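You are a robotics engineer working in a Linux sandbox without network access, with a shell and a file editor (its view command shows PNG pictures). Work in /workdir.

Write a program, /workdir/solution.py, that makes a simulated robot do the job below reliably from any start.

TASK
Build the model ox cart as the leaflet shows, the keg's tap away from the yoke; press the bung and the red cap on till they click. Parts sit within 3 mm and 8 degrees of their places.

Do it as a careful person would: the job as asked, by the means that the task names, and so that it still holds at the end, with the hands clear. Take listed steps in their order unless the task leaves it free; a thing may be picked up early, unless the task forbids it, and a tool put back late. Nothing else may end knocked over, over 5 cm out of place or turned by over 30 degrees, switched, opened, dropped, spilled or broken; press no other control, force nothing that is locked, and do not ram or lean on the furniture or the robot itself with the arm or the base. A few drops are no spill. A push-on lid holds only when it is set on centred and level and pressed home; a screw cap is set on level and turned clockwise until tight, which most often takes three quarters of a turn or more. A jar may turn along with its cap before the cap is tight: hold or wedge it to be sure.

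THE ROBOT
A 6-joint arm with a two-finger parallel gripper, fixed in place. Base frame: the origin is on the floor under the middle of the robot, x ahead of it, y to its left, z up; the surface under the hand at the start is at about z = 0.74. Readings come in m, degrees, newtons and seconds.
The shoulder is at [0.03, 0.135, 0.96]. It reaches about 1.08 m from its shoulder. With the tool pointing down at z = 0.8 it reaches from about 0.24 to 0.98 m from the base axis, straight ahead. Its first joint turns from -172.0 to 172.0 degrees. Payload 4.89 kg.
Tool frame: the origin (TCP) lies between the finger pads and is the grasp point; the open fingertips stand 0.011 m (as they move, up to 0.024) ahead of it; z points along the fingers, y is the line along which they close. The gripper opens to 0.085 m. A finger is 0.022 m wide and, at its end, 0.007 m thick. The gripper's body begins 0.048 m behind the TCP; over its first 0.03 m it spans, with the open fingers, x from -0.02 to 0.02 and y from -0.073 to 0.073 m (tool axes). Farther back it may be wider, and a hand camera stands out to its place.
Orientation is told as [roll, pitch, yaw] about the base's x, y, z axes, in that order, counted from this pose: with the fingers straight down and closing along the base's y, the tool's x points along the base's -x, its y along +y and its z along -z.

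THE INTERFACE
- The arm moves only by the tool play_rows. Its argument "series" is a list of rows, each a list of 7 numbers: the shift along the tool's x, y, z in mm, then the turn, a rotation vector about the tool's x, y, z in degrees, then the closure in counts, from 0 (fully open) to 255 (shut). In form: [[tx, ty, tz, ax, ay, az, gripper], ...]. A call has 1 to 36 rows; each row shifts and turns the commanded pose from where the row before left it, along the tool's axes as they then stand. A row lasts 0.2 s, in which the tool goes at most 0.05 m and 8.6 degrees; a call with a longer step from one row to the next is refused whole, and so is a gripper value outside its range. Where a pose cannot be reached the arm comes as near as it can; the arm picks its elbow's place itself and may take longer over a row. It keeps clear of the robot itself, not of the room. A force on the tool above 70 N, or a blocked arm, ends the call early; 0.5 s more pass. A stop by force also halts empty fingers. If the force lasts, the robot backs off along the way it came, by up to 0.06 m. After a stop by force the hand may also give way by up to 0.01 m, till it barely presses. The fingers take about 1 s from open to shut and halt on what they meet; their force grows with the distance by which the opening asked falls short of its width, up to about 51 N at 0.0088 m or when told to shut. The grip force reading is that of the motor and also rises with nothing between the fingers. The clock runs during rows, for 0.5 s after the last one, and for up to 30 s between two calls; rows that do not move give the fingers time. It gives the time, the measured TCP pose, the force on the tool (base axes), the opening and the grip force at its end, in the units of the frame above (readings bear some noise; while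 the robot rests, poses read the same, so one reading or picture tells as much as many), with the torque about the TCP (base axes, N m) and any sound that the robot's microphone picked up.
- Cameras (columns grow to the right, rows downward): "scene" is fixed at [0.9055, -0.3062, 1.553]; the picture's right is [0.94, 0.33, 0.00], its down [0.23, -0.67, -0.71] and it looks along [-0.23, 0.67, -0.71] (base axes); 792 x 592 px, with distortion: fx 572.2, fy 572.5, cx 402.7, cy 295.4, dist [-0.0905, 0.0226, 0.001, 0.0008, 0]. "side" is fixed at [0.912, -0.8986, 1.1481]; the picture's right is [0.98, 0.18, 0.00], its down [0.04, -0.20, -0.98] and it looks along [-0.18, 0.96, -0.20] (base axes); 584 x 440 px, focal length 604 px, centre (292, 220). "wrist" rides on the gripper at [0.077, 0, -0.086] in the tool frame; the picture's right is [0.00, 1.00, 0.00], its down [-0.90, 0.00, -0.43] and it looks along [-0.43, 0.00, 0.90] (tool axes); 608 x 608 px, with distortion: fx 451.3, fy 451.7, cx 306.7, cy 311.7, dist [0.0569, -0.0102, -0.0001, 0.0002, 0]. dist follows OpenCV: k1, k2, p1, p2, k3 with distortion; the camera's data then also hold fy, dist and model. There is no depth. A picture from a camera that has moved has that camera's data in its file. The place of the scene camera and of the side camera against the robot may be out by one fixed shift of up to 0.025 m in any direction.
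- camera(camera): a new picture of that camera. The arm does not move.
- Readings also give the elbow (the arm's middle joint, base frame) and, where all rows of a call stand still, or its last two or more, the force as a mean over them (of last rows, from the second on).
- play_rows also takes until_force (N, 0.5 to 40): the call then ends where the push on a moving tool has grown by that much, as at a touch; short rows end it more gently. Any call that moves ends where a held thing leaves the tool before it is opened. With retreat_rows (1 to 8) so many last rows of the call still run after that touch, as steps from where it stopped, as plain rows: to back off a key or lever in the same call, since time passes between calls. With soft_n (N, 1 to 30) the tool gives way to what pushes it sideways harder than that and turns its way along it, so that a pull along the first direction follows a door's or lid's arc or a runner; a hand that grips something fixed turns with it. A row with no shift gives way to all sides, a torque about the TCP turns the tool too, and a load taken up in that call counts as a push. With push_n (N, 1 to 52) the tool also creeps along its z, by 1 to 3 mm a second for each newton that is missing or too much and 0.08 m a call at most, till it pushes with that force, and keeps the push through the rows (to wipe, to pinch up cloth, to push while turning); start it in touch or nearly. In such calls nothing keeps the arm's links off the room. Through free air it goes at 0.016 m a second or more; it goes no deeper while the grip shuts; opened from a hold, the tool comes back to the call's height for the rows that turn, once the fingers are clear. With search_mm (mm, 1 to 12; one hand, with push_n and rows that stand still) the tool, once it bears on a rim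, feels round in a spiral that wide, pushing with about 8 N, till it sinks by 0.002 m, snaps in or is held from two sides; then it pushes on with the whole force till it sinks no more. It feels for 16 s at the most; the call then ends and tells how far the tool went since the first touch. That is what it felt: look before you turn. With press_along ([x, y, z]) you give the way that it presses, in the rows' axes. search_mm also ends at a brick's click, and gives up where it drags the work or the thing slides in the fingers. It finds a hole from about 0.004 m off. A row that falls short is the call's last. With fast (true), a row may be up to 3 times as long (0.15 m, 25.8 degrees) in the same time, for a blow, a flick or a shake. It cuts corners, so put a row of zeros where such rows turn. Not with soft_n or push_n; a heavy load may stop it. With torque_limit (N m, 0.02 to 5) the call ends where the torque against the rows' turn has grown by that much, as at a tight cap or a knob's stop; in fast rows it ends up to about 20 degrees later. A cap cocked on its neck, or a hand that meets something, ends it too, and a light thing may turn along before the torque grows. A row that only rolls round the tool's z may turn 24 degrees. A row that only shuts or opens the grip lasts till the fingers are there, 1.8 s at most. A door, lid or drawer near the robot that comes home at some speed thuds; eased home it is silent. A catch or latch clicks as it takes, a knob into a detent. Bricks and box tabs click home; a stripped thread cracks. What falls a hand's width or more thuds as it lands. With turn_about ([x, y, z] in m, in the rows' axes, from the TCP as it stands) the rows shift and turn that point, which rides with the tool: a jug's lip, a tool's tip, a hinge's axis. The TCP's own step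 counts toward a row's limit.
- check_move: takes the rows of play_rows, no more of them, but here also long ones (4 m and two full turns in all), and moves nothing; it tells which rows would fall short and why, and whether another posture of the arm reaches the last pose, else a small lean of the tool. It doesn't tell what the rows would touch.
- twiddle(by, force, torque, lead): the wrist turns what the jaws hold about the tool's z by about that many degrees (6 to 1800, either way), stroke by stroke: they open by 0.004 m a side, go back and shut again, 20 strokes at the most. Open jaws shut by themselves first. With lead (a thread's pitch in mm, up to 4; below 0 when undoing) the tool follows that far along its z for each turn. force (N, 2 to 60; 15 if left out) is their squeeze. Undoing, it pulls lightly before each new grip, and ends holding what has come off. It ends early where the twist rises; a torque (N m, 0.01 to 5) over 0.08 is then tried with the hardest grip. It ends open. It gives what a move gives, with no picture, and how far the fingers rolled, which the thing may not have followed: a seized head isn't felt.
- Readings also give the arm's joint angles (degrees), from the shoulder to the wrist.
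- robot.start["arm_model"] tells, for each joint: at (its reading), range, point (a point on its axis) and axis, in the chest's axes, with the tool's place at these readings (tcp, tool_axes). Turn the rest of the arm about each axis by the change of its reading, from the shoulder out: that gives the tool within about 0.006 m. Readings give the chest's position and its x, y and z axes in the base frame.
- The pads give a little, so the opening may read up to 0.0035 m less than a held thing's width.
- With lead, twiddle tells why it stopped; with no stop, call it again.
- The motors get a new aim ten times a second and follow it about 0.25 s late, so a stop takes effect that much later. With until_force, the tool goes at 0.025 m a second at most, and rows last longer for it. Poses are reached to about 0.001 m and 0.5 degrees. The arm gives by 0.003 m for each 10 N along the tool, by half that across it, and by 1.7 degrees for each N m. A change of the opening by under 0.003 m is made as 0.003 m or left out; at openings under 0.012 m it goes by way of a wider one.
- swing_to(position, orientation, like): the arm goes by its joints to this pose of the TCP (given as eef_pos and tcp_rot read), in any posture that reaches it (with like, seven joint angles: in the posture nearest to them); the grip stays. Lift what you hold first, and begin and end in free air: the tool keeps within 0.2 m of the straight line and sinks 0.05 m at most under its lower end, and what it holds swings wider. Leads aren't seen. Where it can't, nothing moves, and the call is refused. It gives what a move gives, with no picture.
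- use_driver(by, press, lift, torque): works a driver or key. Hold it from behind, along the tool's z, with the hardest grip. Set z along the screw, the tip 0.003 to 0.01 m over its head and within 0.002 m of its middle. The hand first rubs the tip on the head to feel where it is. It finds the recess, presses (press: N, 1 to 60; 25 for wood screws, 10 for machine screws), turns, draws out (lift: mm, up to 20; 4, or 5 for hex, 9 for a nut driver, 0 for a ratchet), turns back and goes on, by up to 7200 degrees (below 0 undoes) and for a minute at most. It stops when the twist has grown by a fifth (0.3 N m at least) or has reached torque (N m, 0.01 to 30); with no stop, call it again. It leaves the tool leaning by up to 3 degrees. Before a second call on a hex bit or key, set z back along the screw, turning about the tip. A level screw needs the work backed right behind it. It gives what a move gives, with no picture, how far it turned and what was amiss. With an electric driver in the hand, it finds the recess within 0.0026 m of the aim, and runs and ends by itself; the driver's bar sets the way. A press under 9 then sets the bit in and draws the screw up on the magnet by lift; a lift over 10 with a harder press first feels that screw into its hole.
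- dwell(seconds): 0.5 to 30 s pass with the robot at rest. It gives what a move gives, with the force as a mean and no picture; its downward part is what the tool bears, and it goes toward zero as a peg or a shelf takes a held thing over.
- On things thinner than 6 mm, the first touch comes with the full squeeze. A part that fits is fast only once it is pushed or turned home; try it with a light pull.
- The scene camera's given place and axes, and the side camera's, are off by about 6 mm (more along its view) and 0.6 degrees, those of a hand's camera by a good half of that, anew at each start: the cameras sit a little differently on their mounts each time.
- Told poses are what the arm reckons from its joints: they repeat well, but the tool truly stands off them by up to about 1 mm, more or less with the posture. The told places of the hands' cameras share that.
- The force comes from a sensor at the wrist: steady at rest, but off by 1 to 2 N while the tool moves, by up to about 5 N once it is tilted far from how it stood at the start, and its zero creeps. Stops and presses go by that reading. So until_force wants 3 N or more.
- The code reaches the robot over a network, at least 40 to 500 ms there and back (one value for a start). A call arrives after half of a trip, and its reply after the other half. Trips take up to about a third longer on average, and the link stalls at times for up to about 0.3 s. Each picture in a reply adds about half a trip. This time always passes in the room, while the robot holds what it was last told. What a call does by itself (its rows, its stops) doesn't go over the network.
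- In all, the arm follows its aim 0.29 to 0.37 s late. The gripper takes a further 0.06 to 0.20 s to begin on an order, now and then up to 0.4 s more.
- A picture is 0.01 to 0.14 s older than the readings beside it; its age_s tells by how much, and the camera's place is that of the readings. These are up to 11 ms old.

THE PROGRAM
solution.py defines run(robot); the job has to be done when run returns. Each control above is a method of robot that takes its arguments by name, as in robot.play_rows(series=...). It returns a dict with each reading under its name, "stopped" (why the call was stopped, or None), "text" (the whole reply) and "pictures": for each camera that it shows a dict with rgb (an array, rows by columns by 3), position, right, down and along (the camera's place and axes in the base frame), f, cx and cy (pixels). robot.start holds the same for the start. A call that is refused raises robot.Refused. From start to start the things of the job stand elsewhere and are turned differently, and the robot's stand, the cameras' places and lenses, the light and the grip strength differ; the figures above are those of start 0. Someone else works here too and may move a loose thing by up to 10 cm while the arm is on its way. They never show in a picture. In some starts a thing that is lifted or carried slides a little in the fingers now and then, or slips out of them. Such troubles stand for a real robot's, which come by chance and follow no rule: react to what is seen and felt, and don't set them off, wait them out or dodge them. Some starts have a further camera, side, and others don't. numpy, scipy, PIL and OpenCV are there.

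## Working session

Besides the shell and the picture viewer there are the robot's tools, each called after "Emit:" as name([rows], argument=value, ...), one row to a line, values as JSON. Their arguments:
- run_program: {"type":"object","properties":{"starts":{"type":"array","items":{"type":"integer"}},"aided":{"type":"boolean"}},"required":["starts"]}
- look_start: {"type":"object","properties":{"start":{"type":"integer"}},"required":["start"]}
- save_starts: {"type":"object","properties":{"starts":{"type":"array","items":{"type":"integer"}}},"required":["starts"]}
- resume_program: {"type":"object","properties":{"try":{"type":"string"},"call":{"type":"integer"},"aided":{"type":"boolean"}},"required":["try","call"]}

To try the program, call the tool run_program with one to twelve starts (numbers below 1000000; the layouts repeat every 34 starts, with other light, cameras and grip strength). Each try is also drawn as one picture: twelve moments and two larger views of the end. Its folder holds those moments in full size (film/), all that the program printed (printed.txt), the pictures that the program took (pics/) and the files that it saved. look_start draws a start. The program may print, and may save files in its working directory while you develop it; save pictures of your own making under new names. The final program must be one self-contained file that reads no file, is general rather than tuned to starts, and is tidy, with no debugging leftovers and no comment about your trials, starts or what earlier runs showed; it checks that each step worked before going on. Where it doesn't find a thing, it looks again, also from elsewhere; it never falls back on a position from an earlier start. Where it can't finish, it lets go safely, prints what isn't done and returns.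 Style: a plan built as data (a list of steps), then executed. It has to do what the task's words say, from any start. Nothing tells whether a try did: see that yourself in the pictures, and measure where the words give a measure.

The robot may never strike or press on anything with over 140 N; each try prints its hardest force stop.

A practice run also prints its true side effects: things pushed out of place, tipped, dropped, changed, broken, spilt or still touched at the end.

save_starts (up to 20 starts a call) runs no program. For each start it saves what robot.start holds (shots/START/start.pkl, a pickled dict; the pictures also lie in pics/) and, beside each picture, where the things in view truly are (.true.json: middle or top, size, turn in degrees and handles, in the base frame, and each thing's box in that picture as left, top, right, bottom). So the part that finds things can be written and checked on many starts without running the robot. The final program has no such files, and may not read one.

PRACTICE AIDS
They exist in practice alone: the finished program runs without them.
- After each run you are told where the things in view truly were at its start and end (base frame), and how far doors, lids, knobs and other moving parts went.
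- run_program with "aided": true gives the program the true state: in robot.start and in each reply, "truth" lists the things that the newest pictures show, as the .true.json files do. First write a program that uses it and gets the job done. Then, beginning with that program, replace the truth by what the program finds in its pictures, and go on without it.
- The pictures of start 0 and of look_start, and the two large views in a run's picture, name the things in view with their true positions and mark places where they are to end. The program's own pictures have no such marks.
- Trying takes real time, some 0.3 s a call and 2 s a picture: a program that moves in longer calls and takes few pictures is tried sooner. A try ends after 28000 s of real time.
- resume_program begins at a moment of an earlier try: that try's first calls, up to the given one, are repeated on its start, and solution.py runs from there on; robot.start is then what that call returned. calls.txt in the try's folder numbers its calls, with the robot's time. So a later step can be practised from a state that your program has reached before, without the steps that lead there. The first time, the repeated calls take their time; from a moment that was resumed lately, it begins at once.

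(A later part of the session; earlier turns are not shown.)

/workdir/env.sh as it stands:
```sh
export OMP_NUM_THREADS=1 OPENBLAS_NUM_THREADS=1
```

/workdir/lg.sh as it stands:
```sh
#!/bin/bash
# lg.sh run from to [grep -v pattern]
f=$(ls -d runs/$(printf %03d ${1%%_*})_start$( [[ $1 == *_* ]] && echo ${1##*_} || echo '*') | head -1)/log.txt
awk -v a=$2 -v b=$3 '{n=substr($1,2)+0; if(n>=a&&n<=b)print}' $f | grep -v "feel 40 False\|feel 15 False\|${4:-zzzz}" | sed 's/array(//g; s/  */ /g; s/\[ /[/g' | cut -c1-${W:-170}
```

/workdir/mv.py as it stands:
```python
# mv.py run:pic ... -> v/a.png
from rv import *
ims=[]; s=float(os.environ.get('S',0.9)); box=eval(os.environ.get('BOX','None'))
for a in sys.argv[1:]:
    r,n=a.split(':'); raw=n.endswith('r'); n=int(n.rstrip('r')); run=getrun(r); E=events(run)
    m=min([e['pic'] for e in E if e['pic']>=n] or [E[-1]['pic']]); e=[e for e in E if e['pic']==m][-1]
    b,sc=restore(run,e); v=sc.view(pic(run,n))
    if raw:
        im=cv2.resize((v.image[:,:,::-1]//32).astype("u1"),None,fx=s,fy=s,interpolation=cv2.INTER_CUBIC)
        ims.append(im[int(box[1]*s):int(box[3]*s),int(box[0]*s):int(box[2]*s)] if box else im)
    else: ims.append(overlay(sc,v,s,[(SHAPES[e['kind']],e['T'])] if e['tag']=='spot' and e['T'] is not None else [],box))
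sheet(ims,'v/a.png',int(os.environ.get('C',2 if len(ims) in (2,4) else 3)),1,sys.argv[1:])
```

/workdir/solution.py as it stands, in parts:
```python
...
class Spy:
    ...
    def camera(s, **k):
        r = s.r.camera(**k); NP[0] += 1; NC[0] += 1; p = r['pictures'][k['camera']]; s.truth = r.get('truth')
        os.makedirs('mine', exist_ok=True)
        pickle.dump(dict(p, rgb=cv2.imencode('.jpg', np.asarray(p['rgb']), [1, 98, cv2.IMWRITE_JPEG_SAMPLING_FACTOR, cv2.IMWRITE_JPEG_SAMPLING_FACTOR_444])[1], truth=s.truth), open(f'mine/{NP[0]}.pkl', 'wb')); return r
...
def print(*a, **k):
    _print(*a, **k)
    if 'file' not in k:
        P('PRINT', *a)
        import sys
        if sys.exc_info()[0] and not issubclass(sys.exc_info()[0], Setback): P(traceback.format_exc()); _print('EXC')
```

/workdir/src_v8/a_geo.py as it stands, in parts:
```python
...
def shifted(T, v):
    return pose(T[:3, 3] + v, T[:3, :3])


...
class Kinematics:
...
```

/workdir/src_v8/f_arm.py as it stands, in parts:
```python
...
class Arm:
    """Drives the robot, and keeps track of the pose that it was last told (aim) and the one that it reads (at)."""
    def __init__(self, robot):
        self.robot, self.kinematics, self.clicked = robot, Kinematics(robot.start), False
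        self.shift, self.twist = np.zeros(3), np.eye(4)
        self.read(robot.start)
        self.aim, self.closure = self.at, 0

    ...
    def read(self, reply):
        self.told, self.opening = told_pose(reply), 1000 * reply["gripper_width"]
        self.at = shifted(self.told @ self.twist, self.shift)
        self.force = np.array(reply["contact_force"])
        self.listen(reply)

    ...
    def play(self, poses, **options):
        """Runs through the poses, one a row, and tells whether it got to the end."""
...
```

```bash
cd /workdir && for r in runs/028_* runs/027_start27 runs/027_start3; do echo == $r; awk '/take bung/{t=$0; sub(/.*cost/,"cost",t); on=1} /take (stake|keg|pin)/{on=0} on&&/feel (9|12|20) True/{print "  " substr(t,1,60); print} on&&/bear|snap|thud|push|feel 4 /{print} on&&/sits bung/{print}' $r/log.txt | sed 's/array(//g; s/  */ /g; s/\[ /[/g; s/before \[[^]]*\]//' | cut -c1-130 | head -${N:-22}; done 2>&1 | head -190
```

```text
== runs/028_start100
 cost 8.7 tilt 59 30 ((0, 0, 11), [0., 1., 0.]), 18) op
[278 p72 750s] feel 9 True  after [0.49 0.5 9.86 -0.18 -0.47 -0.05] [0.9 -0.1 3.2]
[279 p72 751s] bear [0.7 0.11 13. ] [0.5 -0.7 -1.2 0.48 0.21 0.1 ] [0.1 0.2 9.4]
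[280 p72 753s] bear [0.69 0.12 20. ] [-0.2 0. -0.5 -0.03 -0.26 -0.1 ] [0.1 0.5 16. ]
[284 p73 759s] sits bung True 0.91 [0.3 0.13 8.7 ] [-0.59 -2.49 -0. ]
[293 p76 771s] sits bung True 0.91 [0.06 0.17 8.73] [-0.29 -1.58 0. ]
[296 p76 775s] feel 4 True  after [0.67 0.36 8.37 0.01 0.13 -0.12] [0.1 0. 1.5]
[297 p76 777s] bear [0.1 0.3 13.1] [0.1 -0.1 -1.5 0.14 -0. -0. ] [-0.3 0.5 8.5]
[298 p76 780s] bear [0.1 0.3 20.1] [0.3 0.4 -0.7 0.07 -0.21 -0. ] [-0.8 0.4 16.5]
[299 p76 782s] bear [0.1 0.3 27.1] [-0.4 -0.4 -1.8 0.14 -0.14 -0. ] [-0.1 0.3 23. ]
[300 p76 784s] bear [0.1 0.3 34.1] [0.2 0.5 -0.9 0.07 -0.21 -0. ] [-0.1 -0.1 30.6]
[301 p76 787s] TEXT None ['heard: snap'] [-1.7, -0.5, 30.4]
[301 p76 787s] bear [0.1 0.3 41.1] [-0.1 -0.3 -4.2 0. 0.14 0. ] [-1.7 -0.5 30.4]
== runs/028_start32
 cost 8.8 tilt 60 30 ((0, 0, 11), [0., 1., 0.]), 18) op
[277 p72 772s] feel 9 True  after [-0.73 0.55 9.6 -0.04 -0.16 -0.17] [1.2 1. 3.5]
[278 p72 775s] bear [0.54 1.21 12.6 ] [0.9 -0.2 -0.8 -0.09 -0.2 -0.05] [-1. 1.1 9.2]
[279 p72 777s] bear [0.57 1.21 19.6 ] [0. -0.4 -0.6 0.32 -0.05 0.45] [-0.9 1.1 16.2]
[283 p73 783s] sits bung True 0.83 [-0. 0.06 8.18] [-0.48 -1.48 -0. ]
[292 p76 796s] sits bung True 0.91 [-0.02 0.07 8.53] [0.26 0.1 -0. ]
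[295 p76 801s] feel 4 True  after [0. 0.02 8.25 -0.01 -0.04 0.18] [0.7 0. 1.6]
[296 p76 804s] bear [0.5 -0.6 12.4] [0. 0.1 -1.2 0.07 -0.07 -0. ] [0.3 -0.1 7.7]
[297 p76 806s] bear [0.5 -0.6 19.4] [0.5 0.1 -1. 0.14 -0.14 0. ] [-0.8 -0.6 16.2]
[298 p76 808s] bear [0.5 -0.6 26.4] [0.1 0.2 -1.6 0.07 -0.21 0. ] [0.1 -0.7 21.7]
[299 p76 810s] bear [0.5 -0.6 33.4] [0.3 0.5 -1. 0.14 -0.14 0. ] [-0.5 -1. 29.6]
[300 p76 813s] TEXT None ['heard: snap'] [-0.5, -1.5, 32.8]
[300 p76 813s] bear [0.5 -0.6 40.4] [-0.3 -0.4 -4.1 0. 0. 0. ] [-0.5 -1.5 32.8]
== runs/028_start41
 cost 8.8 tilt 60 30 ((0, 0, 11), [0., 1., 0.]), 18) op
[268 p66 742s] feel 9 True  after [0.48 -0.7 10.26 0.15 0.03 -0.06] [-0.8 -0.2 2.1]
[269 p66 744s] bear [-0.09 -0.43 12.2 ] [0. 0.4 -0.3 0.08 -0.34 -0.09] [-0.2 -2.1 9.3]
[270 p66 746s] bear [-0.08 -0.44 19.2 ] [0. -0.2 -0.2 0.35 -0.36 0.1 ] [-1.8 -1.7 16.6]
[274 p67 753s] sits bung False 0.09 [0.71 2.63 8.95] [-0.36 0.22 0. ]
[279 p69 761s] sits bung False 0.91 [0.08 -1.2 4.65] [29.46 7. -0. ]
[284 p71 771s] sits bung False 0.91 [0.08 -1.29 4.16] [29.04 5.95 -0. ]
 cost 1.4 tilt 15 15 ((0, 0, 8.5), [0., 1., 0.]), 18) o
[296 p73 800s] feel 9 True  after [0.27 -0.05 8.24 -0.19 -0.13 0.13] [-0.5 1. 3.9]
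[297 p73 802s] bear [-0.02 0.29 12.9 ] [-0.4 -0.4 -0.9 0.42 -0.15 -0.45] [0.6 -0.7 11.4]
[298 p73 805s] bear [-0.03 0.28 19.9 ] [0.1 0.2 -1.5 0.07 0.07 -0.02] [-0.2 0.5 14.9]
[302 p74 810s] sits bung True 0.91 [0.11 0.1 3.8 ] [-0.1 -0.46 0. ]
[311 p77 823s] sits bung True 0.86 [-0.48 0.12 5.92] [-0.31 -2.21 -0. ]
[314 p77 828s] feel 4 True  after [-0.4 0.18 8.5 0.07 -0.05 -0.04] [-0.6 0. 2.3]
[315 p77 831s] bear [0. 0.3 13. ] [0.3 -0.1 -0.2 0.14 -0.14 0. ] [-0.5 0.7 10.8]
[316 p77 833s] bear [0. 0.3 20. ] [0.1 0.4 -0.8 -0. -0.14 -0. ] [-0.8 -0.6 15.9]
[317 p77 836s] TEXT None ['heard: snap'] [-0.3, 0.2, 16.7]
[317 p77 836s] bear [0. 0.3 27. ] [0.3 -0.2 -5. 0. 0. 0. ] [-0.3 0.2 16.7]
== runs/028_start44
 cost 8.8 tilt 60 30 ((0, 0, 11), [0., 1., 0.]), 18) op
[269 p70 763s] feel 9 True  after [-0.32 -0.05 6.82 -0.05 0.04 0.02] [2.1 -2.4 0.5]
[270 p70 765s] bear [1.72 -2.33 12.7 ] [0.3 -0.4 0.1 0.03 -0.2 -0. ] [0.4 -1.3 8. ]
[271 p70 767s] bear [1.73 -2.34 19.7 ] [0.4 0.1 -1.5 -0.05 -0.26 0. ] [-0.5 -2. 16. ]
[275 p71 773s] sits bung False 0.03 [0.12 -0.41 6.35] [0.02 -0.18 0. ]
[284 p75 790s] sits bung False 0.86 [-77.97 18.87 -57.97] [-0.52 78.63 0. ]
 cost 9.3 tilt 53 38 ((0, 0, 13.5), [0., 1., 0.]), 18) 
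[321 p83 892s] feel 9 True  after [1.08 0.31 8.23 0.28 0.26 -0.03] [-1.8 0.9 0.7]
[322 p83 894s] bear [-1.81 0.65 11. ] [-0.8 0. -0.6 0.21 -0.43 0.03] [-1.1 1.1 7.8]
[323 p83 896s] bear [-1.81 0.63 18. ] [0.1 0.8 -1.8 0.08 0.06 0.1 ] [-2.1 -1.4 12.6]
[325 p83 900s] TEXT None ['heard: thud'] [-1.7, 1.0, -1.2]
[327 p84 903s] sits bung False 0.02 [-0.34 -0.06 6.47] [0.22 -0.21 -0. ]
[338 p88 925s] sits bung False 0.89 [-14.27 -109.92 -159.72] [0.25 89.95 0. ]
 cost 9.2 tilt 52 38 ((0, 0, 13.5), [0., 1., 0.]), 18) 
[379 p95 1022s] feel 9 True  after [-0.44 0.11 10.16 0.28 0.09 0.14] [-1.5 0.6 -0.8]
[380 p95 1024s] bear [-1.21 0.57 11.1 ] [-0.3 0.7 -0.2 0.13 0. 0.04] [-2.3 0.3 8.5]
[381 p95 1026s] bear [-1.22 0.55 18.1 ] [-0.2 0.4 -0.8 0.25 0. -0.02] [-1.8 0. 15.6]
[385 p96 1032s] sits bung False 0.03 [-0.85 -0.86 9.35] [-0.05 -0.27 -0. ]
[391 p98 1042s] sits bung False 0.0 [-0.85 -0.86 9.35] [-0.05 -0.27 -0. ]
 cost 10.2 tilt 45 45 ((0, 0, 13.5), [0., 1., 0.]), 18)
[907 p319 3197s] feel 9 True  after [0.02 0.66 9.57 0.12 0.12 0.03] [-1.9 1. 0.7]
[908 p319 3199s] bear [-1.97 0.19 11.6 ] [0.7 0.6 -0.4 0.18 -0.24 -0. ] [-3.5 -0.2 6.7]
== runs/028_start46
== runs/028_start52
 cost 8.8 tilt 60 30 ((0, 0, 11), [0., 1., 0.]), 18) op
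[290 p71 775s] feel 9 True  after [-0.09 0.54 9.29 -0.05 -0.45 -0.1 ] [-0.1 -2. 2.7]
[291 p71 777s] bear [-0.47 -1.51 12.8 ] [0.8 -0.3 -0.7 0.06 0.08 0. ] [-1.2 -1.5 9.3]
[292 p71 780s] bear [-0.44 -1.51 19.8 ] [0.2 0. -0.6 -0.05 -0.21 0.05] [-2. -1.7 16.1]
[296 p72 785s] sits bung True 0.85 [-0.07 0.12 8.04] [-0.19 -2.82 -0. ]
[305 p75 797s] sits bung True 0.86 [-0.2 0.18 9. ] [0.17 -0.21 -0. ]
[308 p75 803s] feel 4 True  after [0.21 -0.81 7.16 0.17 0.24 -0.17] [0. -0.4 2.6]
[309 p75 805s] bear [0.3 -0.7 12. ] [0.3 0.1 -0.6 0.09 -0.05 -0. ] [-0.1 -1. 6.9]
[310 p75 807s] bear [0.3 -0.7 19. ] [-0.1 0.5 -1.3 -0.17 -0.48 -0. ] [-1.1 -1.4 15.8]
[311 p75 809s] bear [0.3 -0.7 26. ] [-0.2 -0.4 -1.8 0.12 -0.19 0. ] [-0.3 -1. 20.7]
[312 p75 812s] TEXT None ['heard: snap'] [0.7, -1.5, 22.5]
[312 p75 812s] bear [0.3 -0.7 33. ] [0. 0.6 -4.4 0. 0. 0. ] [0.7 -1.5 22.5]
== runs/028_start55
 cost 9.1 tilt 60 30 ((0, 0, 13.5), [0., 1., 0.]), 18) 
[270 p68 771s] feel 9 True  after [0.04 0.04 7.37 0.05 0.22 -0.2 ] [0.8 -0.5 -0.4]
[271 p68 773s] bear [1.05 0.02 11.6 ] [0.3 0.3 -0.3 0.16 -0.27 -0.05] [0.1 -1.6 6.9]
[272 p68 775s] bear [1.08 0.03 18.6 ] [0.4 0.6 -1.5 0.22 -0.21 -0. ] [-0.7 -2.2 13.4]
[276 p69 782s] sits bung True 0.86 [0.14 0.15 8.5 ] [-1.34 -3.21 -0. ]
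[285 p72 794s] sits bung True 0.9 [-0.17 -0.03 8.63] [-1.08 -1.51 -0. ]
[288 p72 799s] feel 4 True  after [0.07 0.36 6.74 0.02 0.09 -0.1 ] [0.8 -0.9 1. ]
[289 p72 802s] bear [1.5 -0.8 11.5] [0. -0.2 -0.8 0.14 -0.14 -0. ] [0.1 -1.4 7.5]
[290 p72 804s] bear [1.5 -0.8 18.5] [0. 0.3 -2.1 -0. -0.14 -0. ] [0. -0.9 12.1]
[291 p72 806s] TEXT None ['heard: snap'] [0.1, -1.2, 16.0]
[291 p72 806s] bear [1.5 -0.8 25.5] [-0.5 -0.5 -4.3 0.07 -0.07 0. ] [0.1 -1.2 16. ]
== runs/028_start66
 cost 8.7 tilt 59 30 ((0, 0, 11), [0., 1., 0.]), 18) op
[291 p75 768s] feel 9 True  after [-0.12 -0.09 8.99 0.16 -0.31 0.05] [-0.3 0.8 2.1]
[292 p75 770s] bear [-0.08 0.88 12.1 ] [0.2 -0.2 -0.8 -0.25 0.12 -0.05] [-0.6 1.9 9. ]
[293 p75 773s] bear [-0.07 0.87 19.1 ] [0.3 0.3 -1.6 -0.07 -0.07 -0. ] [-3.1 1.3 13.4]
[297 p76 778s] sits bung True 0.83 [-0.04 0.02 5.54] [-0.37 0.64 0. ]
[305 p79 790s] sits bung True 0.86 [-0.15 0.04 5.67] [-0.09 0.76 0. ]
[308 p79 795s] feel 4 True  after [0.2 0.01 9.24 0.07 0.23 -0.15] [0.8 0. 0.8]
[309 p79 797s] bear [0.4 -0.1 12.5] [-0.2 -0.1 -0.4 0.21 -0.21 -0. ] [1. -0.1 9.6]
[310 p79 800s] bear [0.4 -0.1 19.5] [0.5 0.3 -1. 0. 0. 0. ] [-0.1 -0.2 15.3]
[311 p79 802s] TEXT None ['heard: snap'] [0.2, -0.3, 15.9]
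[311 p79 802s] bear [0.4 -0.1 26.5] [-0.1 -0.1 -4.6 -0. -0.14 -0. ] [0.2 -0.3 15.9]
== runs/027_start27
 cost 8.7 tilt 60 30 ((0, 0, 11), [0., 1., 0.]), 18) op
[142 p41 415s] feel 9 True  after [0.7 0.34 9.6 0.08 -0.27 -0.19] [-1.7 3.4 3.4]
[143 p41 417s] bear [-0.91 2.95 12.6 ] [-0.1 -0.6 -0.7 -0.02 -0.28 0.15] [-1.1 5.1 9.1]
[144 p41 419s] bear [-0.92 2.92 19.6 ] [0.4 0.3 -0.9 -0.29 -0.08 -0.1 ] [-3. 3.7 17.6]
[148 p42 426s] sits bung True 0.91 [0.25 -0.05 8.57] [0.01 -1.89 -0. ]
 cost 8.7 tilt 30 30 ((0, 0, 11), [0., 1., 0.]), 18) op
[159 p44 445s] feel 9 True  after [-0.62 0.18 9.06 -0.2 -0.15 -0.13] [-0.8 3.7 3.6]
[160 p44 447s] bear [-0.5 2.54 12.9 ] [0.3 -0.4 -0.4 0.03 -0.08 -0.05] [-2.4 4.5 9.9]
[161 p44 450s] bear [-0.5 2.51 19.9 ] [0.3 0. -0.9 -0.12 -0.31 0.05] [-1.7 5.3 16.8]
[165 p45 456s] sits bung True 0.92 [0.34 0.23 8.63] [-1.78 -1.53 0. ]
 cost 8.7 tilt 30 30 ((0, 0, 11), [0., 1., 0.]), 18) op
[176 p47 473s] feel 9 True  after [-0.4 0.06 9.32 -0.04 -0.28 0.38] [-0.7 3.1 2.7]
[177 p47 475s] bear [-0.41 3.57 12.3 ] [0.3 -0.2 -0.5 -0.07 -0.11 -0.05] [-1.7 4.1 8.9]
[178 p47 477s] bear [-0.41 3.55 19.3 ] [0.1 -0.2 -1. 0.12 -0.05 -0.35] [-1.2 5.1 16.4]
[182 p48 482s] sits bung True 0.93 [0.49 0.31 8.81] [-2.37 -1.28 -0. ]
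 cost 8.7 tilt 30 30 ((0, 0, 11), [0., 1., 0.]), 18) op
[193 p50 499s] feel 9 True  after [-0.06 0.69 9.26 0.14 -0.12 -0.02] [-1.1 3.4 2.6]
[194 p50 501s] bear [-0.91 4.36 12.2 ] [0. -0.4 -0.3 -0.11 -0.31 0.05] [-0.5 4.1 10.5]
[195 p50 502s] bear [-0.91 4.33 19.2 ] [0.1 -0.4 -0.4 0.12 -0.05 0.05] [-1.5 6.1 15.6]
[199 p51 508s] sits bung True 0.9 [0.37 0.04 8.66] [-0.25 -1.48 0. ]
 cost 8.7 tilt 30 30 ((0, 0, 11), [0., 1., 0.]), 18) op
[210 p53 524s] feel 9 True  after [-0.26 0.71 9.29 -0.1 0.02 -0.18] [-1.3 4.1 2.7]
== runs/027_start3
```

```bash
cd /workdir && ls x*.py; cat x1.py; cat runs/027_start3/printed.txt | head -20; W=175 ./lg.sh 28_44 890 1085 "reckon\|spot"
```

```text
x1.py
PLAN[:] = [s for s in PLAN if s.kind in ('table', 'saddle', 'keg', 'bung')]
TRIES = 1
@wrap(Builder, 'slide_in')
def _(old, s, step, tool, force):
    free = s.arm.force; r = old(s, step, tool, force)
    if step.kind == 'bung': P('EXP rel short', round(r, 1), 'now', round((s.arm.at - tool)[2, 3], 1), s.arm.force - free)
    return r
def tell(s):
    tr = s.arm.robot.truth; k = [t for t in tr if t['name'] == 'little keg']; b = [t for t in tr if t['name'] == 'bung']
    P('EXP   truth', 'tilt', round(angle(s.move.put.tool[:3, 2], -Z)), [(np.round(1000 * np.array(t['centre']), 1).tolist(), t.get('tilt', 0)) for t in b], [t.get('tilt', 0) for t in k])
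@wrap(Builder, 'fit')
def _(old, s, number, step):
    part = old(s, number, step)
    if step.kind != 'bung': return part
    tell(s); mv = s.move
    for i in range(10):
        if s.arm.clicked: break
        s.move = mv._replace(take=mv.put, origin=mv.site); part.host = None; part.T = shifted(nearest_alike('bung', s.goal(step)[0], part.T), 9 * Z)
        s.take(part); s.insert(step); v = s.scene.look(); tell(s)
        if not s.verify(step, part, [v]): raise Setback('lost')
    part.host = s.host(step)
    return part
fit bung: the bung is not where it was
Not done: fit bung, press bung
[893 p317 3166s] take bung [75.38 746.32 748.55] cost 10.2 tilt 45 45 ((0, 0, 13.5), [0., 1., 0.]), 18) open 29 29
[896 p318 3170s] refit bung True 0.88 [1.12 -0.1 0.01 -0.09 0.05 -0.17]
[899 p318 3175s] feel 8 False before [0.22 0.25 0.23] after [-1.19 -0.64 0.13 0.19 -0.04 -0.06] [-1.1 -1.6 0. ]
[901 p318 3179s] held 18.0 [-0.6 -1.6 -0.5] [0.73 0. 0.94 0. -0.04 0. ]
[904 p319 3190s] sight 0.87 4 [0.01 -0.73 0.02 0.37 -0.16 -0.53]
[904 p319 3190s] refit keg True 0.42 [0.52 0.6 0.29 1.16 0.17 -0.09]
[907 p319 3197s] feel 9 True before [-0.05 0.63 -0.09] after [0.02 0.66 9.57 0.12 0.12 0.03] [-1.9 1. 0.7]
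[908 p319 3199s] bear [-1.97 0.19 11.6 ] [0.7 0.6 -0.4 0.18 -0.24 -0. ] [-3.5 -0.2 6.7]
[909 p319 3202s] bear [-1.96 0.01 18.59] [0.9 0.8 -0.6 0.35 -0.36 -0.03] [-0.9 1.7 12.4]
[913 p320 3208s] refit keg True 0.9 [-0.33 -0.36 0.36 -1.48 0.44 0.25]
[913 p320 3209s] sits bung True 0.46 [-0.07 -0.42 7.58] [-3.2 -3.53 -0. ]
[922 p323 3223s] refit keg True 0.81 [0.44 0.61 -0.77 0.32 -0.19 -0.14]
[922 p323 3223s] sits bung False 0.15 [-0.07 -0.42 7.58] [-3.2 -3.53 -0. ]
[927 p325 3230s] refit keg True 0.85 [-0.03 -0.08 0.02 0. -0.19 -0.04]
[927 p325 3230s] sits bung False 0.53 [-13.06 3.75 6.21] [-3.11 -11.77 -0. ]
[927 p325 3230s] PRINT press bung: the bung is not where it was
[929 p325 3233s] feel 10 False before [0. 0. 0.1] after [0. 0. 0.1 0.05 0.09 -0. ] [-0.6 -1.4 -1.6]
[961 p341 3284s] refit frame True 0.86 [0.09 -0.15 0.21 0.04 0.03 0.01]
[961 p341 3284s] sits keg True 0.84 [1.28 0.78 0.06] [-0.04 -0.03 -0.16]
[975 p348 3334s] take bung [500.98 550.51 916.76] cost 11.1 tilt 30 60 ((0, 0, 13.5), [0., 1., 0.]), 18) open 29 29
[977 p349 3342s] refit bung True 0.94 [-0.07 0.16 0.38 0.19 -0.27 0.18]
[980 p349 3346s] feel 8 False before [0.14 0.28 -0.46] after [0.01 0.1 0.85 -0.06 0.26 -0.24] [0.5 -3.4 -1.6]
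[982 p349 3351s] held 17.3 [0.5 -3.8 -2.3] [-0.54 -0. 0.9 0. -0.26 -0. ]
[985 p350 3360s] sight 0.85 4 [0.56 -0.02 0.25 0. 0.33 -0.02]
[985 p350 3360s] refit keg True 0.88 [-0.12 -0.59 0.35 -0.46 -0.02 0.14]
[988 p350 3367s] feel 9 True before [-0.06 0.2 0.53] after [-0.36 -0.22 7.65 0.31 -0.44 0. ] [-2.8 1.5 1.2]
[989 p350 3370s] bear [-3.69 1.09 10.9 ] [0.8 0.5 -0.2 -0.01 0.32 0.03] [-5.1 -0.2 7.5]
[990 p350 3372s] bear [-3.68 1.14 17.9 ] [-0.1 0.8 -1.4 0.1 -0.2 -0.07] [-4.3 0.2 9.7]
[994 p351 3379s] refit keg True 0.91 [-0.58 -0.28 0.21 0.38 0.2 0.09]
[994 p351 3379s] sits bung False 0.02 [-1.06 0.12 5.48] [0.32 -0.38 -0. ]
[999 p353 3388s] refit keg False 0.0 [0. 0. 0. 0. 0. 0.]
[999 p353 3388s] sits bung False 0.0 [-1.06 0.12 5.48] [0.32 -0.38 -0. ]
[1017 p362 3464s] take bung [492.38 604.02 852.01] cost 1.6 tilt 3 0 ((0, 0, 8.5), [0., 1., 0.]), 18) open 29 29
[1019 p363 3474s] refit bung True 0.87 [0.38 -0.17 -0.02 -0.65 -0.44 -0.59]
[1022 p363 3478s] feel 8 False before [0.33 0.29 0. ] after [-0.43 0.31 -1.1 0.24 0.1 0.05] [0.1 -2.7 0.4]
[1024 p363 3483s] held 17.3 [-0.3 -1.4 -1.3] [-0.62 0. -0.98 -0. -0.15 -0. ]
[1028 p364 3496s] sight 0.86 4 [-0.54 0.01 -0.51 0. 0.02 -0.08]
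[1030 p364 3500s] feel 7 False before [-0.63 0.12 -0.28] after [-0.89 0.17 1.2 0.02 -0.22 0.25] [-1.2 -2.6 5.6]
[1037 p366 3511s] take bung [524.63 375.07 747.96] cost 9.2 tilt 52 38 ((0, 0, 13.5), [0., 1., 0.]), 18) open 29 29
[1040 p367 3516s] refit bung True 0.92 [0.55 0.89 0.32 -0.2 -0.25 0.26]
[1043 p367 3521s] feel 8 False before [-0.33 0.3 -0.65] after [-0.27 0.42 0.67 -0.07 -0.07 -0.13] [-2.2 -0.4 -1.9]
[1045 p367 3525s] held 17.3 [-2.7 -0.5 -2.9] [-0.81 0. 0.14 -0. 0.1 0. ]
[1048 p368 3535s] sight 0.88 4 [0.19 -0.01 -0.01 -0.01 0.14 0. ]
[1048 p368 3535s] refit keg True 0.9 [-0.02 0.54 -0.17 0.27 -0.33 -0.24]
[1051 p368 3542s] feel 9 True before [0.05 0.24 0.24] after [-0.06 -0.06 7.94 0.42 0.2 -0.11] [-2.2 -0.2 0.5]
[1052 p368 3544s] bear [-2.61 0.05 10.3 ] [-0.1 0.7 -0.2 -0.31 -0.25 0. ] [-3. -1.1 7.6]
[1053 p368 3546s] bear [-2.62 0.02 17.3 ] [0. 0.1 -2. 0.18 -0.06 -0.02] [-2.4 -0.9 11.5]
[1057 p369 3552s] refit keg True 0.9 [-0.31 1.11 -0.24 0.04 0.1 0.4 ]
[1057 p369 3552s] sits bung True 0.9 [0.32 -0.06 8.54] [0.42 -1.74 0. ]
[1067 p372 3569s] refit keg True 0.89 [0.22 -0.58 -0.55 0.09 0.25 0.04]
[1067 p372 3570s] sits bung True 0.88 [0.04 -0.02 8.48] [0.68 -2.16 -0. ]
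[1070 p372 3575s] feel 4 True before [0.13 -0.15 0.18] after [0.59 -0.21 6.9 -0.11 -0.07 -0.22] [-0.5 -2. 0.4]
[1071 p372 3578s] bear [-0.2 -1.5 11.5] [-0.6 0.5 -1. 0.07 -0.21 0. ] [0. -2.1 7.7]
[1072 p372 3580s] bear [-0.2 -1.5 18.5] [0.4 -0.7 -2.3 0.21 -0.07 0. ] [0.2 -1.4 14.3]
[1073 p372 3583s] TEXT None ['heard: snap'] [-0.9, -2.9, 16.4]
[1073 p372 3583s] bear [-0.2 -1.5 25.5] [0.2 0.5 -4.1 -0.07 0.07 -0. ] [-0.9 -2.9 16.4]
```

```bash
cd /workdir && . ./env.sh && BOX="(150,230,460,540)" S=1.35 C=3 python mv.py 28_44:70 28_44:71r 28_44:83 28_44:84r 28_44:95 28_44:96r
```

```text
(no output)
```

View /workdir/v/a.png

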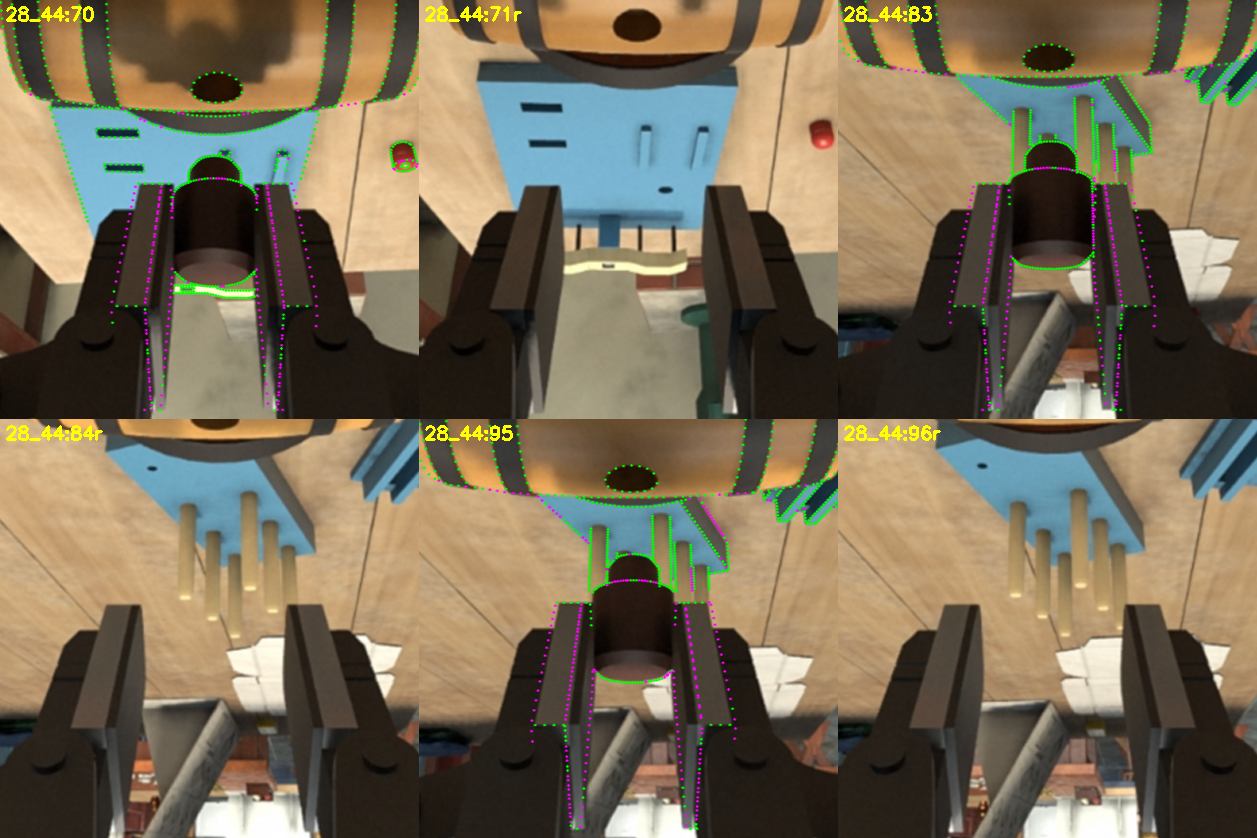

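```bash
cd /workdir && sed -n 1,4p runs/028_start44/calls.txt | cut -c1-150; awk 'NR>=265&&NR<=277' runs/028_start44/calls.txt | cut -c1-200; cat build.py; grep -n "def told_pose" -A6 src/*.py
```

```text
1 4.0 s play_rows
2 5.1 s play_rows
3 5.3 s camera
4 8.3 s play_rows
265 698.6 s play_rows
266 698.8 s camera
267 700.4 s play_rows
268 701.7 s play_rows
269 704.4 s play_rows
270 705.9 s play_rows
271 707.3 s play_rows
272 708.8 s play_rows
273 710.3 s play_rows
274 713.1 s play_rows
275 713.4 s camera
276 716.0 s play_rows
277 717.9 s play_rows
import glob,sys
fs=sorted(glob.glob('/workdir/src/[a-y]_*.py'))+(['/workdir/src/z_dev.py'] if 'final' not in sys.argv else [])
s=''.join(open(f).read() for f in fs)+''.join('\n'+a+'\n' for a in sys.argv[1:] if a!='final')
open('/workdir/solution.py','w').write(s); compile(s,'s','exec'); print(len(s.splitlines()),'lines')
src/a_geo.py:151:def told_pose(reply):
src/a_geo.py-152-    R = Rotation.from_euler("xyz", reply["tcp_rot"], degrees=True).as_matrix() @ TOOL_DOWN
src/a_geo.py-153-    return pose(1000 * np.array(reply["eef_pos"]), R)
```

```bash
cd /workdir && cp solution.py sol_keep.py && cat > xb.py <<'E'
import sys
base=open('src/a_geo.py').read()+open('src/f_arm.py').read().replace('Kinematics(robot.start)','None')
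pre='''
np.set_printoptions(precision=1, suppress=True)
def tell(robot,tag):
    tr=robot.camera(camera='wrist').get('truth') or []
    print(tag,[(t['name'][:4],np.round(1000*np.array(t['centre'])).tolist(),t.get('tilt',0)) for t in tr if t['name'] in('bung','little keg')])
def run(robot):
    arm=Arm(robot); arm.closure=255; home=shifted(arm.at,-16*Z); f0=arm.force
    def go(s,show=True):
        arm.play([shifted(home,s*Z)]*3)
        if show: print(f'{s:.1f}->{(arm.at-home)[2,3]:.1f} F{(arm.force-f0)[2]:.1f}'+('!' if arm.clicked else ''),end=' | ')
'''
open('solution.py','w').write(base+pre+''.join('    '+l+'\n' for l in sys.argv[1].split('\n')))
E
python xb.py "tell(robot,'start')
for s in np.arange(11,0,-0.8):
    go(s)
    if (arm.force-f0)[2]>13: break
print(); tell(robot,'down')
for s in np.arange(s,13,0.8): go(s)
print(); tell(robot,'up')"
```

```text
(no output)
```

Emit:
resume_program(try="028_start44", call=268, aided=true)

```text
start 44: the program ran to its end; ended at 747 s after 33 calls; force stops 0; side effects: ox bung is still touched; picture: runs/029_start44/film.png
truly, at the start (base frame, m): cart frame middle [0.453, 0.514, 0.803], turned -141.0 degrees; cart wheel middle [0.165, 0.619, 0.805], turned -62.0 degrees; linchpin middle [0.404, 0.94, 0.746], turned -37.0 degrees; cart wheel middle [0.233, 0.654, 0.805], turned -62.0 degrees; linchpin middle [0.251, 0.528, 0.746], turned 179.0 degrees; stake middle [0.235, 0.845, 0.799], turned -30.0 degrees; stake middle [0.278, 0.821, 0.799], turned -30.0 degrees; stake middle [0.322, 0.796, 0.799], turned -30.0 degrees; stake middle [0.21, 0.802, 0.799], turned -30.0 degrees; stake middle [0.254, 0.777, 0.799], turned -30.0 degrees; stake middle [0.297, 0.753, 0.799], turned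 -30.0 degrees; keg saddle middle [0.864, 0.36, 0.756], turned -117.0 degrees; keg saddle middle [0.509, 0.344, 0.756], turned -13.0 degrees; little keg middle [0.675, 0.379, 0.786], turned -144.0 degrees; yoke middle [0.742, 0.182, 0.788], turned -53.0 degrees; bung middle [0.698, 0.098, 0.749], turned -64.0 degrees
truly, at the end (base frame, m): cart frame middle [0.453, 0.514, 0.803], turned -141.0 degrees; cart wheel middle [0.53, 0.49, 0.817], turned -141.0 degrees; linchpin middle [0.546, 0.47, 0.825], turned -52.0 degrees; cart wheel middle [0.447, 0.595, 0.817], turned -142.0 degrees; linchpin middle [0.431, 0.614, 0.825], turned 59.0 degrees; stake middle [0.235, 0.845, 0.799], turned -30.0 degrees; stake middle [0.278, 0.821, 0.799], turned -30.0 degrees; stake middle [0.322, 0.796, 0.799], turned -30.0 degrees; stake middle [0.21, 0.802, 0.799], turned -30.0 degrees; stake middle [0.254, 0.777, 0.799], turned -30.0 degrees; stake middle [0.297, 0.753, 0.799], turned -30.0 degrees; keg saddle middle [0.466, 0.525, 0.849], turned -141.0 degrees; keg saddle middle [0.511, 0.56, 0.849], turned 39.0 degrees; little keg middle [0.498, 0.549, 0.88], turned -142.0 degrees; yoke middle [0.742, 0.182, 0.788], turned -53.0 degrees; bung middle [0.489, 0.542, 0.926], turned 116.0 degrees
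start [('litt', [499.0, 550.0, 880.0], 0), ('bung', [489.0, 542.0, 930.0], 0)]
11.0->10.7 F0.0 | 10.2->9.8 F0.2 | 9.4->9.0 F0.1 | 8.6->8.1 F0.1 | 7.8->7.4 F1.4 | 7.0->7.0 F2.0 | 6.2->6.8 F2.3 | 5.4->6.1 F3.5 | 4.6->5.8 F5.2 | 3.8->5.7 F6.8 | 3.0->5.7 F6.6 | 2.2->5.3 F8.7 | 1.4->5.2 F9.1 | 0.6->4.1 F10.0 | 
down [('litt', [498.0, 550.0, 880.0], 0), ('bung', [489.0, 542.0, 918.0], 0)]
0.6->4.1 F9.8 | 1.4->4.1 F9.7 | 2.2->4.1 F7.7 | 3.0->4.1 F5.2 | 3.8->4.2 F3.6 | 4.6->4.3 F0.6 | 5.4->4.3 F0.5 | 6.2->5.2 F-1.1 | 7.0->6.0 F-1.4 | 7.8->6.7 F-1.0 | 8.6->7.9 F-1.3 | 9.4->9.3 F-0.6 | 10.2->9.3 F-0.6 | 11.0->10.0 F-0.7 | 11.8->11.1 F-1.1 | 12.6->12.1 F-0.8 | 
up [('litt', [498.0, 549.0, 880.0], 0), ('bung', [489.0, 542.0, 926.0], 0)]
```

```bash
cd /workdir && python xb.py "tell(robot,'backed')
print(arm.force)
arm.open_to(29); tell(robot,'opened'); print(arm.opening)
arm.play([arm.aim]*4); tell(robot,'waited')
for i in range(4):
    arm.feel(shifted(arm.aim,5*Z),15,5); tell(robot,'up')
"
```

```text
(no output)
```

Emit:
resume_program(try="028_start44", call=272, aided=true)

```text
start 44: the program ran to its end; ended at 720 s after 13 calls; force stops 0; side effects: none; picture: runs/030_start44/film.png
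truly, at the start (base frame, m): cart frame middle [0.453, 0.514, 0.803], turned -141.0 degrees; cart wheel middle [0.165, 0.619, 0.805], turned -62.0 degrees; linchpin middle [0.404, 0.94, 0.746], turned -37.0 degrees; cart wheel middle [0.233, 0.654, 0.805], turned -62.0 degrees; linchpin middle [0.251, 0.528, 0.746], turned 179.0 degrees; stake middle [0.235, 0.845, 0.799], turned -30.0 degrees; stake middle [0.278, 0.821, 0.799], turned -30.0 degrees; stake middle [0.322, 0.796, 0.799], turned -30.0 degrees; stake middle [0.21, 0.802, 0.799], turned -30.0 degrees; stake middle [0.254, 0.777, 0.799], turned -30.0 degrees; stake middle [0.297, 0.753, 0.799], turned -30.0 degrees; keg saddle middle [0.864, 0.36, 0.756], turned -117.0 degrees; keg saddle middle [0.509, 0.344, 0.756], turned -13.0 degrees; little keg middle [0.675, 0.379, 0.786], turned -144.0 degrees; yoke middle [0.742, 0.182, 0.788], turned -53.0 degrees; bung middle [0.698, 0.098, 0.749], turned -64.0 degrees
truly, at the end (base frame, m): cart frame middle [0.453, 0.514, 0.803], turned -141.0 degrees; cart wheel middle [0.53, 0.49, 0.817], turned -141.0 degrees; linchpin middle [0.546, 0.47, 0.825], turned -52.0 degrees; cart wheel middle [0.447, 0.595, 0.817], turned -141.0 degrees; linchpin middle [0.431, 0.614, 0.825], turned 59.0 degrees; stake middle [0.235, 0.845, 0.799], turned -30.0 degrees; stake middle [0.278, 0.821, 0.799], turned -30.0 degrees; stake middle [0.322, 0.796, 0.799], turned -30.0 degrees; stake middle [0.21, 0.802, 0.799], turned -30.0 degrees; stake middle [0.254, 0.777, 0.799], turned -30.0 degrees; stake middle [0.297, 0.753, 0.799], turned -30.0 degrees; keg saddle middle [0.467, 0.525, 0.849], turned -141.0 degrees; keg saddle middle [0.511, 0.56, 0.849], turned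 39.0 degrees; little keg middle [0.498, 0.549, 0.88], turned -142.0 degrees; yoke middle [0.742, 0.182, 0.788], turned -53.0 degrees; bung middle [0.222, 0.556, 0.752], turned 79.0 degrees
backed [('litt', [498.0, 549.0, 881.0], 1), ('bung', [489.0, 542.0, 919.0], 0)]
[ 1.6 -2.5 -1.1]
opened [('litt', [498.0, 549.0, 880.0], 0), ('bung', [230.0, 555.0, 756.0], 147)]
29.2
waited [('litt', [498.0, 549.0, 880.0], 0), ('bung', [222.0, 556.0, 752.0], 180)]
up [('litt', [498.0, 549.0, 880.0], 0), ('bung', [222.0, 556.0, 752.0], 180)]
up [('litt', [498.0, 549.0, 880.0], 0), ('bung', [222.0, 556.0, 752.0], 180)]
up [('litt', [498.0, 549.0, 880.0], 0), ('bung', [222.0, 556.0, 752.0], 180)]
up [('litt', [498.0, 549.0, 880.0], 0), ('bung', [222.0, 556.0, 752.0], 180)]
```

```bash
cd /workdir && python xb.py "for s in [11,10,9,8,8,7.5,7,7,6.5,6,5.5,5,4.5,4]:
    arm.feel(shifted(home,s*Z),9,2); arm.play([arm.aim]*2)
    print(f'{s} at {(arm.at-home)[2,3]:.1f} F{(arm.force-f0)[2]:.1f}',end=' ')
    arm.open_to(29); arm.play([arm.aim]*4)
    tr=robot.camera(camera='wrist').get('truth'); b=[t for t in tr if t['name']=='bung']
    print([(np.round(1000*np.array(t['centre'])).tolist(),t.get('tilt',0)) for t in b])
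    if not b or abs(b[0]['centre'][2]-.92)>.006 or b[0].get('tilt',0)>15: break
    go(1000*b[0]['centre'][2]-914,False); arm.shut(); go(16,False)
"
```

```text
(no output)
```

Emit:
resume_program(try="028_start44", call=268, aided=true)

```text
start 44: the program ran to its end; ended at 708 s after 5 calls; force stops 0; side effects: none; picture: runs/031_start44/film.png
truly, at the start (base frame, m): cart frame middle [0.453, 0.514, 0.803], turned -141.0 degrees; cart wheel middle [0.165, 0.619, 0.805], turned -62.0 degrees; linchpin middle [0.404, 0.94, 0.746], turned -37.0 degrees; cart wheel middle [0.233, 0.654, 0.805], turned -62.0 degrees; linchpin middle [0.251, 0.528, 0.746], turned 179.0 degrees; stake middle [0.235, 0.845, 0.799], turned -30.0 degrees; stake middle [0.278, 0.821, 0.799], turned -30.0 degrees; stake middle [0.322, 0.796, 0.799], turned -30.0 degrees; stake middle [0.21, 0.802, 0.799], turned -30.0 degrees; stake middle [0.254, 0.777, 0.799], turned -30.0 degrees; stake middle [0.297, 0.753, 0.799], turned -30.0 degrees; keg saddle middle [0.864, 0.36, 0.756], turned -117.0 degrees; keg saddle middle [0.509, 0.344, 0.756], turned -13.0 degrees; little keg middle [0.675, 0.379, 0.786], turned -144.0 degrees; yoke middle [0.742, 0.182, 0.788], turned -53.0 degrees; bung middle [0.698, 0.098, 0.749], turned -64.0 degrees
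truly, at the end (base frame, m): cart frame middle [0.453, 0.514, 0.803], turned -141.0 degrees; cart wheel middle [0.53, 0.49, 0.817], turned -141.0 degrees; linchpin middle [0.546, 0.47, 0.825], turned -52.0 degrees; cart wheel middle [0.447, 0.595, 0.817], turned -141.0 degrees; linchpin middle [0.431, 0.614, 0.825], turned 59.0 degrees; stake middle [0.235, 0.845, 0.799], turned -30.0 degrees; stake middle [0.278, 0.821, 0.799], turned -30.0 degrees; stake middle [0.322, 0.796, 0.799], turned -30.0 degrees; stake middle [0.21, 0.802, 0.799], turned -30.0 degrees; stake middle [0.254, 0.777, 0.799], turned -30.0 degrees; stake middle [0.297, 0.753, 0.799], turned -30.0 degrees; keg saddle middle [0.466, 0.525, 0.849], turned -142.0 degrees; keg saddle middle [0.511, 0.56, 0.849], turned 39.0 degrees; little keg middle [0.499, 0.55, 0.88], turned -142.0 degrees; yoke middle [0.742, 0.182, 0.788], turned -53.0 degrees; bung middle [0.48, 0.595, 0.853], turned 93.0 degrees
11 at 10.8 F0.1 [([480.0, 595.0, 853.0], 92)]
```

```bash
cd /workdir && sed -i 's/for s in \[11,10,9,8,8,7.5/for s in [8,7.5/' solution.py && grep -n "for s in \[" solution.py
```

```text
347:    for s in [8,7.5,7,7,6.5,6,5.5,5,4.5,4]:
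```

Emit:
resume_program(try="028_start44", call=268, aided=true)

```text
start 44: the program ran to its end; ended at 820 s after 80 calls; force stops 0; side effects: ox bung is still touched; picture: runs/032_start44/film.png
truly, at the start (base frame, m): cart frame middle [0.453, 0.514, 0.803], turned -141.0 degrees; cart wheel middle [0.165, 0.619, 0.805], turned -62.0 degrees; linchpin middle [0.404, 0.94, 0.746], turned -37.0 degrees; cart wheel middle [0.233, 0.654, 0.805], turned -62.0 degrees; linchpin middle [0.251, 0.528, 0.746], turned 179.0 degrees; stake middle [0.235, 0.845, 0.799], turned -30.0 degrees; stake middle [0.278, 0.821, 0.799], turned -30.0 degrees; stake middle [0.322, 0.796, 0.799], turned -30.0 degrees; stake middle [0.21, 0.802, 0.799], turned -30.0 degrees; stake middle [0.254, 0.777, 0.799], turned -30.0 degrees; stake middle [0.297, 0.753, 0.799], turned -30.0 degrees; keg saddle middle [0.864, 0.36, 0.756], turned -117.0 degrees; keg saddle middle [0.509, 0.344, 0.756], turned -13.0 degrees; little keg middle [0.675, 0.379, 0.786], turned -144.0 degrees; yoke middle [0.742, 0.182, 0.788], turned -53.0 degrees; bung middle [0.698, 0.098, 0.749], turned -64.0 degrees
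truly, at the end (base frame, m): cart frame middle [0.453, 0.514, 0.803], turned -141.0 degrees; cart wheel middle [0.53, 0.49, 0.817], turned -141.0 degrees; linchpin middle [0.546, 0.47, 0.825], turned -52.0 degrees; cart wheel middle [0.447, 0.595, 0.817], turned -142.0 degrees; linchpin middle [0.431, 0.614, 0.825], turned 59.0 degrees; stake middle [0.235, 0.845, 0.799], turned -30.0 degrees; stake middle [0.278, 0.821, 0.799], turned -30.0 degrees; stake middle [0.322, 0.796, 0.799], turned -30.0 degrees; stake middle [0.21, 0.802, 0.799], turned -30.0 degrees; stake middle [0.254, 0.777, 0.799], turned -30.0 degrees; stake middle [0.297, 0.753, 0.799], turned -30.0 degrees; keg saddle middle [0.466, 0.525, 0.849], turned -142.0 degrees; keg saddle middle [0.511, 0.56, 0.849], turned 39.0 degrees; little keg middle [0.497, 0.548, 0.88], turned -142.0 degrees; yoke middle [0.742, 0.182, 0.788], turned -53.0 degrees; bung middle [0.487, 0.542, 0.929], turned 113.0 degrees
8 at 7.6 F0.3 [([489.0, 542.0, 922.0], 1)]
7.5 at 7.2 F0.5 [([489.0, 541.0, 922.0], 1)]
7 at 6.3 F1.1 [([489.0, 541.0, 922.0], 1)]
7 at 6.5 F1.4 [([489.0, 541.0, 922.0], 1)]
6.5 at 6.2 F0.8 [([489.0, 542.0, 922.0], 2)]
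6 at 6.2 F1.7 [([488.0, 542.0, 922.0], 2)]
5.5 at 6.1 F2.0 [([488.0, 542.0, 922.0], 3)]
5 at 5.5 F3.1 [([488.0, 542.0, 922.0], 4)]
4.5 at 5.7 F4.1 [([488.0, 542.0, 922.0], 5)]
4 at 4.9 F4.4 [([487.0, 542.0, 922.0], 8)]
```

```bash
cd /workdir && for r in runs/028_* runs/024_* runs/023_*; do echo -n "${r:5} "; awk '/take cap/{t=$0; sub(/.*tilt/,"tilt",t); on=1} on&&/feel (9|12|20) (True|False)/{a=$0; sub(/.*after \[/,"",a); split(a,b," "); printf "| %s touch %s ", substr(t,1,10), b[3]} on&&/bear/{a=$0; sub(/.*\[/,"",a); n=split(a,b," "); printf "%s ", b[3]} on&&/snap/{printf "SNAP "} on&&/feel 4 /{printf "PRESS "} on&&/sits cap False/{printf "LOST "}' <(sed 's/array(//g; s/  */ /g; s/\[ /[/g; s/ \]/]/g' $r/log.txt) | tr -d ']'; echo; done 2>&1 | cut -c1-170; for s in 32 66 100 41; do echo == $s; grep -B9 "PRINT check cart: the keg" runs/028_start$s/log.txt | grep "sits keg\|refit frame" | sed 's/  */ /g' | tail -4;  grep -m1 "sits keg" runs/028_start$s/log.txt; done
```

```text
028_start100 | tilt 0 0 ( touch 3.78 SNAP 9.2 
028_start32 | tilt 1 0 ( touch 3.97 SNAP 9.7 | tilt 1 0 ( touch 3.71 
028_start41 | tilt 1 0 ( touch 3.77 SNAP 10.1 
028_start44 | tilt 0 0 ( touch 3.53 11.7 SNAP 19.4 
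028_start46 
028_start52 | tilt 15 15 touch 4.41 SNAP 8.7 
028_start55 | tilt 0 0 ( touch 4.77 8.9 SNAP 14.9 
028_start66 | tilt 0 0 ( touch 4.51 SNAP 9.2 | tilt 0 0 ( touch 2.71 
024_start19 | tilt 0 0 ( touch 4.29 SNAP 9.7 
024_start24 | tilt 60 30 touch 3.91 SNAP 8.1 
024_start27 
024_start28 SNAP | tilt 0 0 ( touch 3.27 
024_start3 | tilt 0 0 ( touch 4.17 SNAP 9.8 
024_start32 
024_start48 SNAP | tilt 0 0 ( touch 3.26 
024_start5 | tilt 2 0 ( touch 4.46 SNAP 11.5 
024_start64 | tilt 1 0 ( touch 4.32 SNAP 9.6 
024_start66 
023_start24 | tilt 5 0 ( touch 14.42 | tilt 5 0 ( touch 14.19 | tilt 5 0 ( touch 14.01 | tilt 1 0 ( touch 14.53 | tilt 1 0 ( touch 14.97 | tilt 1 0 ( touch 14.66 | tilt 4
023_start29 | tilt 0 0 ( touch 3.87 SNAP 12.4 
023_start3 | tilt 0 0 ( touch 8.3 1.6 SNAP 16.9 
023_start32 
023_start33 | tilt 0 0 ( touch 3.79 SNAP 9.4 
023_start35 SNAP | tilt 1 0 ( touch 3.03 
023_start5 SNAP | tilt 1 0 ( touch 3.63 
023_start62 SNAP | tilt 0 0 ( touch 3.9 
023_start64 | tilt 0 0 ( touch 4.06 SNAP 8.9 
023_start9 | tilt 15 15 touch 4.61 SNAP 9.6 
== 32
[475 p112 1183s] refit frame True 0.71 [-0.01 -0. 0. -0. 0. -0. ]
[475 p112 1183s] sits keg False 0.88 [ 2.48 -0.87 0.44] [ 0.88 0. -0.19]
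[481 p115 1196s] refit frame True 0.89 [ 0.08 0.05 -0.27 -0.03 0.02 0.01]
[481 p115 1197s] sits keg False 0.89 [ 2.37 -0.86 0.63] [ 0.05 -0.03 -0.34]
[258 p68 730s]   sits keg True 0.91 [-0.65 -0.64  0.16] [0.01 0.02 0.48]
== 66
[494 p117 1168s] refit frame True 0.7 [ 0. -0. -0. 0. -0. -0.]
[494 p117 1168s] sits keg False 0.84 [2.91 0.02 0.45] [-0.34 0.06 0.5 ]
[501 p120 1186s] refit frame True 0.89 [ 0.21 0.13 -0.09 0.04 0.04 -0.03]
[501 p120 1186s] sits keg False 0.86 [2.79 0. 0.88] [-0.16 -0.07 0.46]
[272 p71 725s]   sits keg True 0.86 [ 0.49 -0.13  0.44] [-0.08  0.11 -0.18]
== 100
[314 p80 814s] refit frame True 0.74 [ 0.01 -0.01 0. -0. -0. 0. ]
[314 p80 814s] sits keg False 0.86 [ 1.42 -1.34 0.44] [ 0.84 -0.03 0.22]
[321 p83 831s] refit frame True 0.92 [ 0.02 -0.02 -0.07 0.05 -0. -0.03]
[321 p83 831s] sits keg False 0.88 [ 1.44 -1.29 0.57] [0.28 0.12 0.07]
[258 p68 705s]   sits keg True 0.9 [ 0.63 -0.29  0.43] [-0.13  0.01 -0.02]
== 41
[329 p81 861s] refit frame True 0.68 [ 0. 0. 0. 0. -0. 0.]
[329 p81 862s] sits keg False 0.81 [-1.63 1.2 0.53] [-1.09 0.05 -0.25]
[336 p84 879s] refit frame True 0.93 [-0. -0.32 -0.03 0. 0.08 -0.02]
[336 p84 879s] sits keg False 0.86 [-1.75 1.25 0.71] [-0.62 -0.08 -0.01]
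[230 p59 654s]   sits keg True 0.85 [-0.31  0.42  0.55] [-0.2   0.39 -0.37]
```

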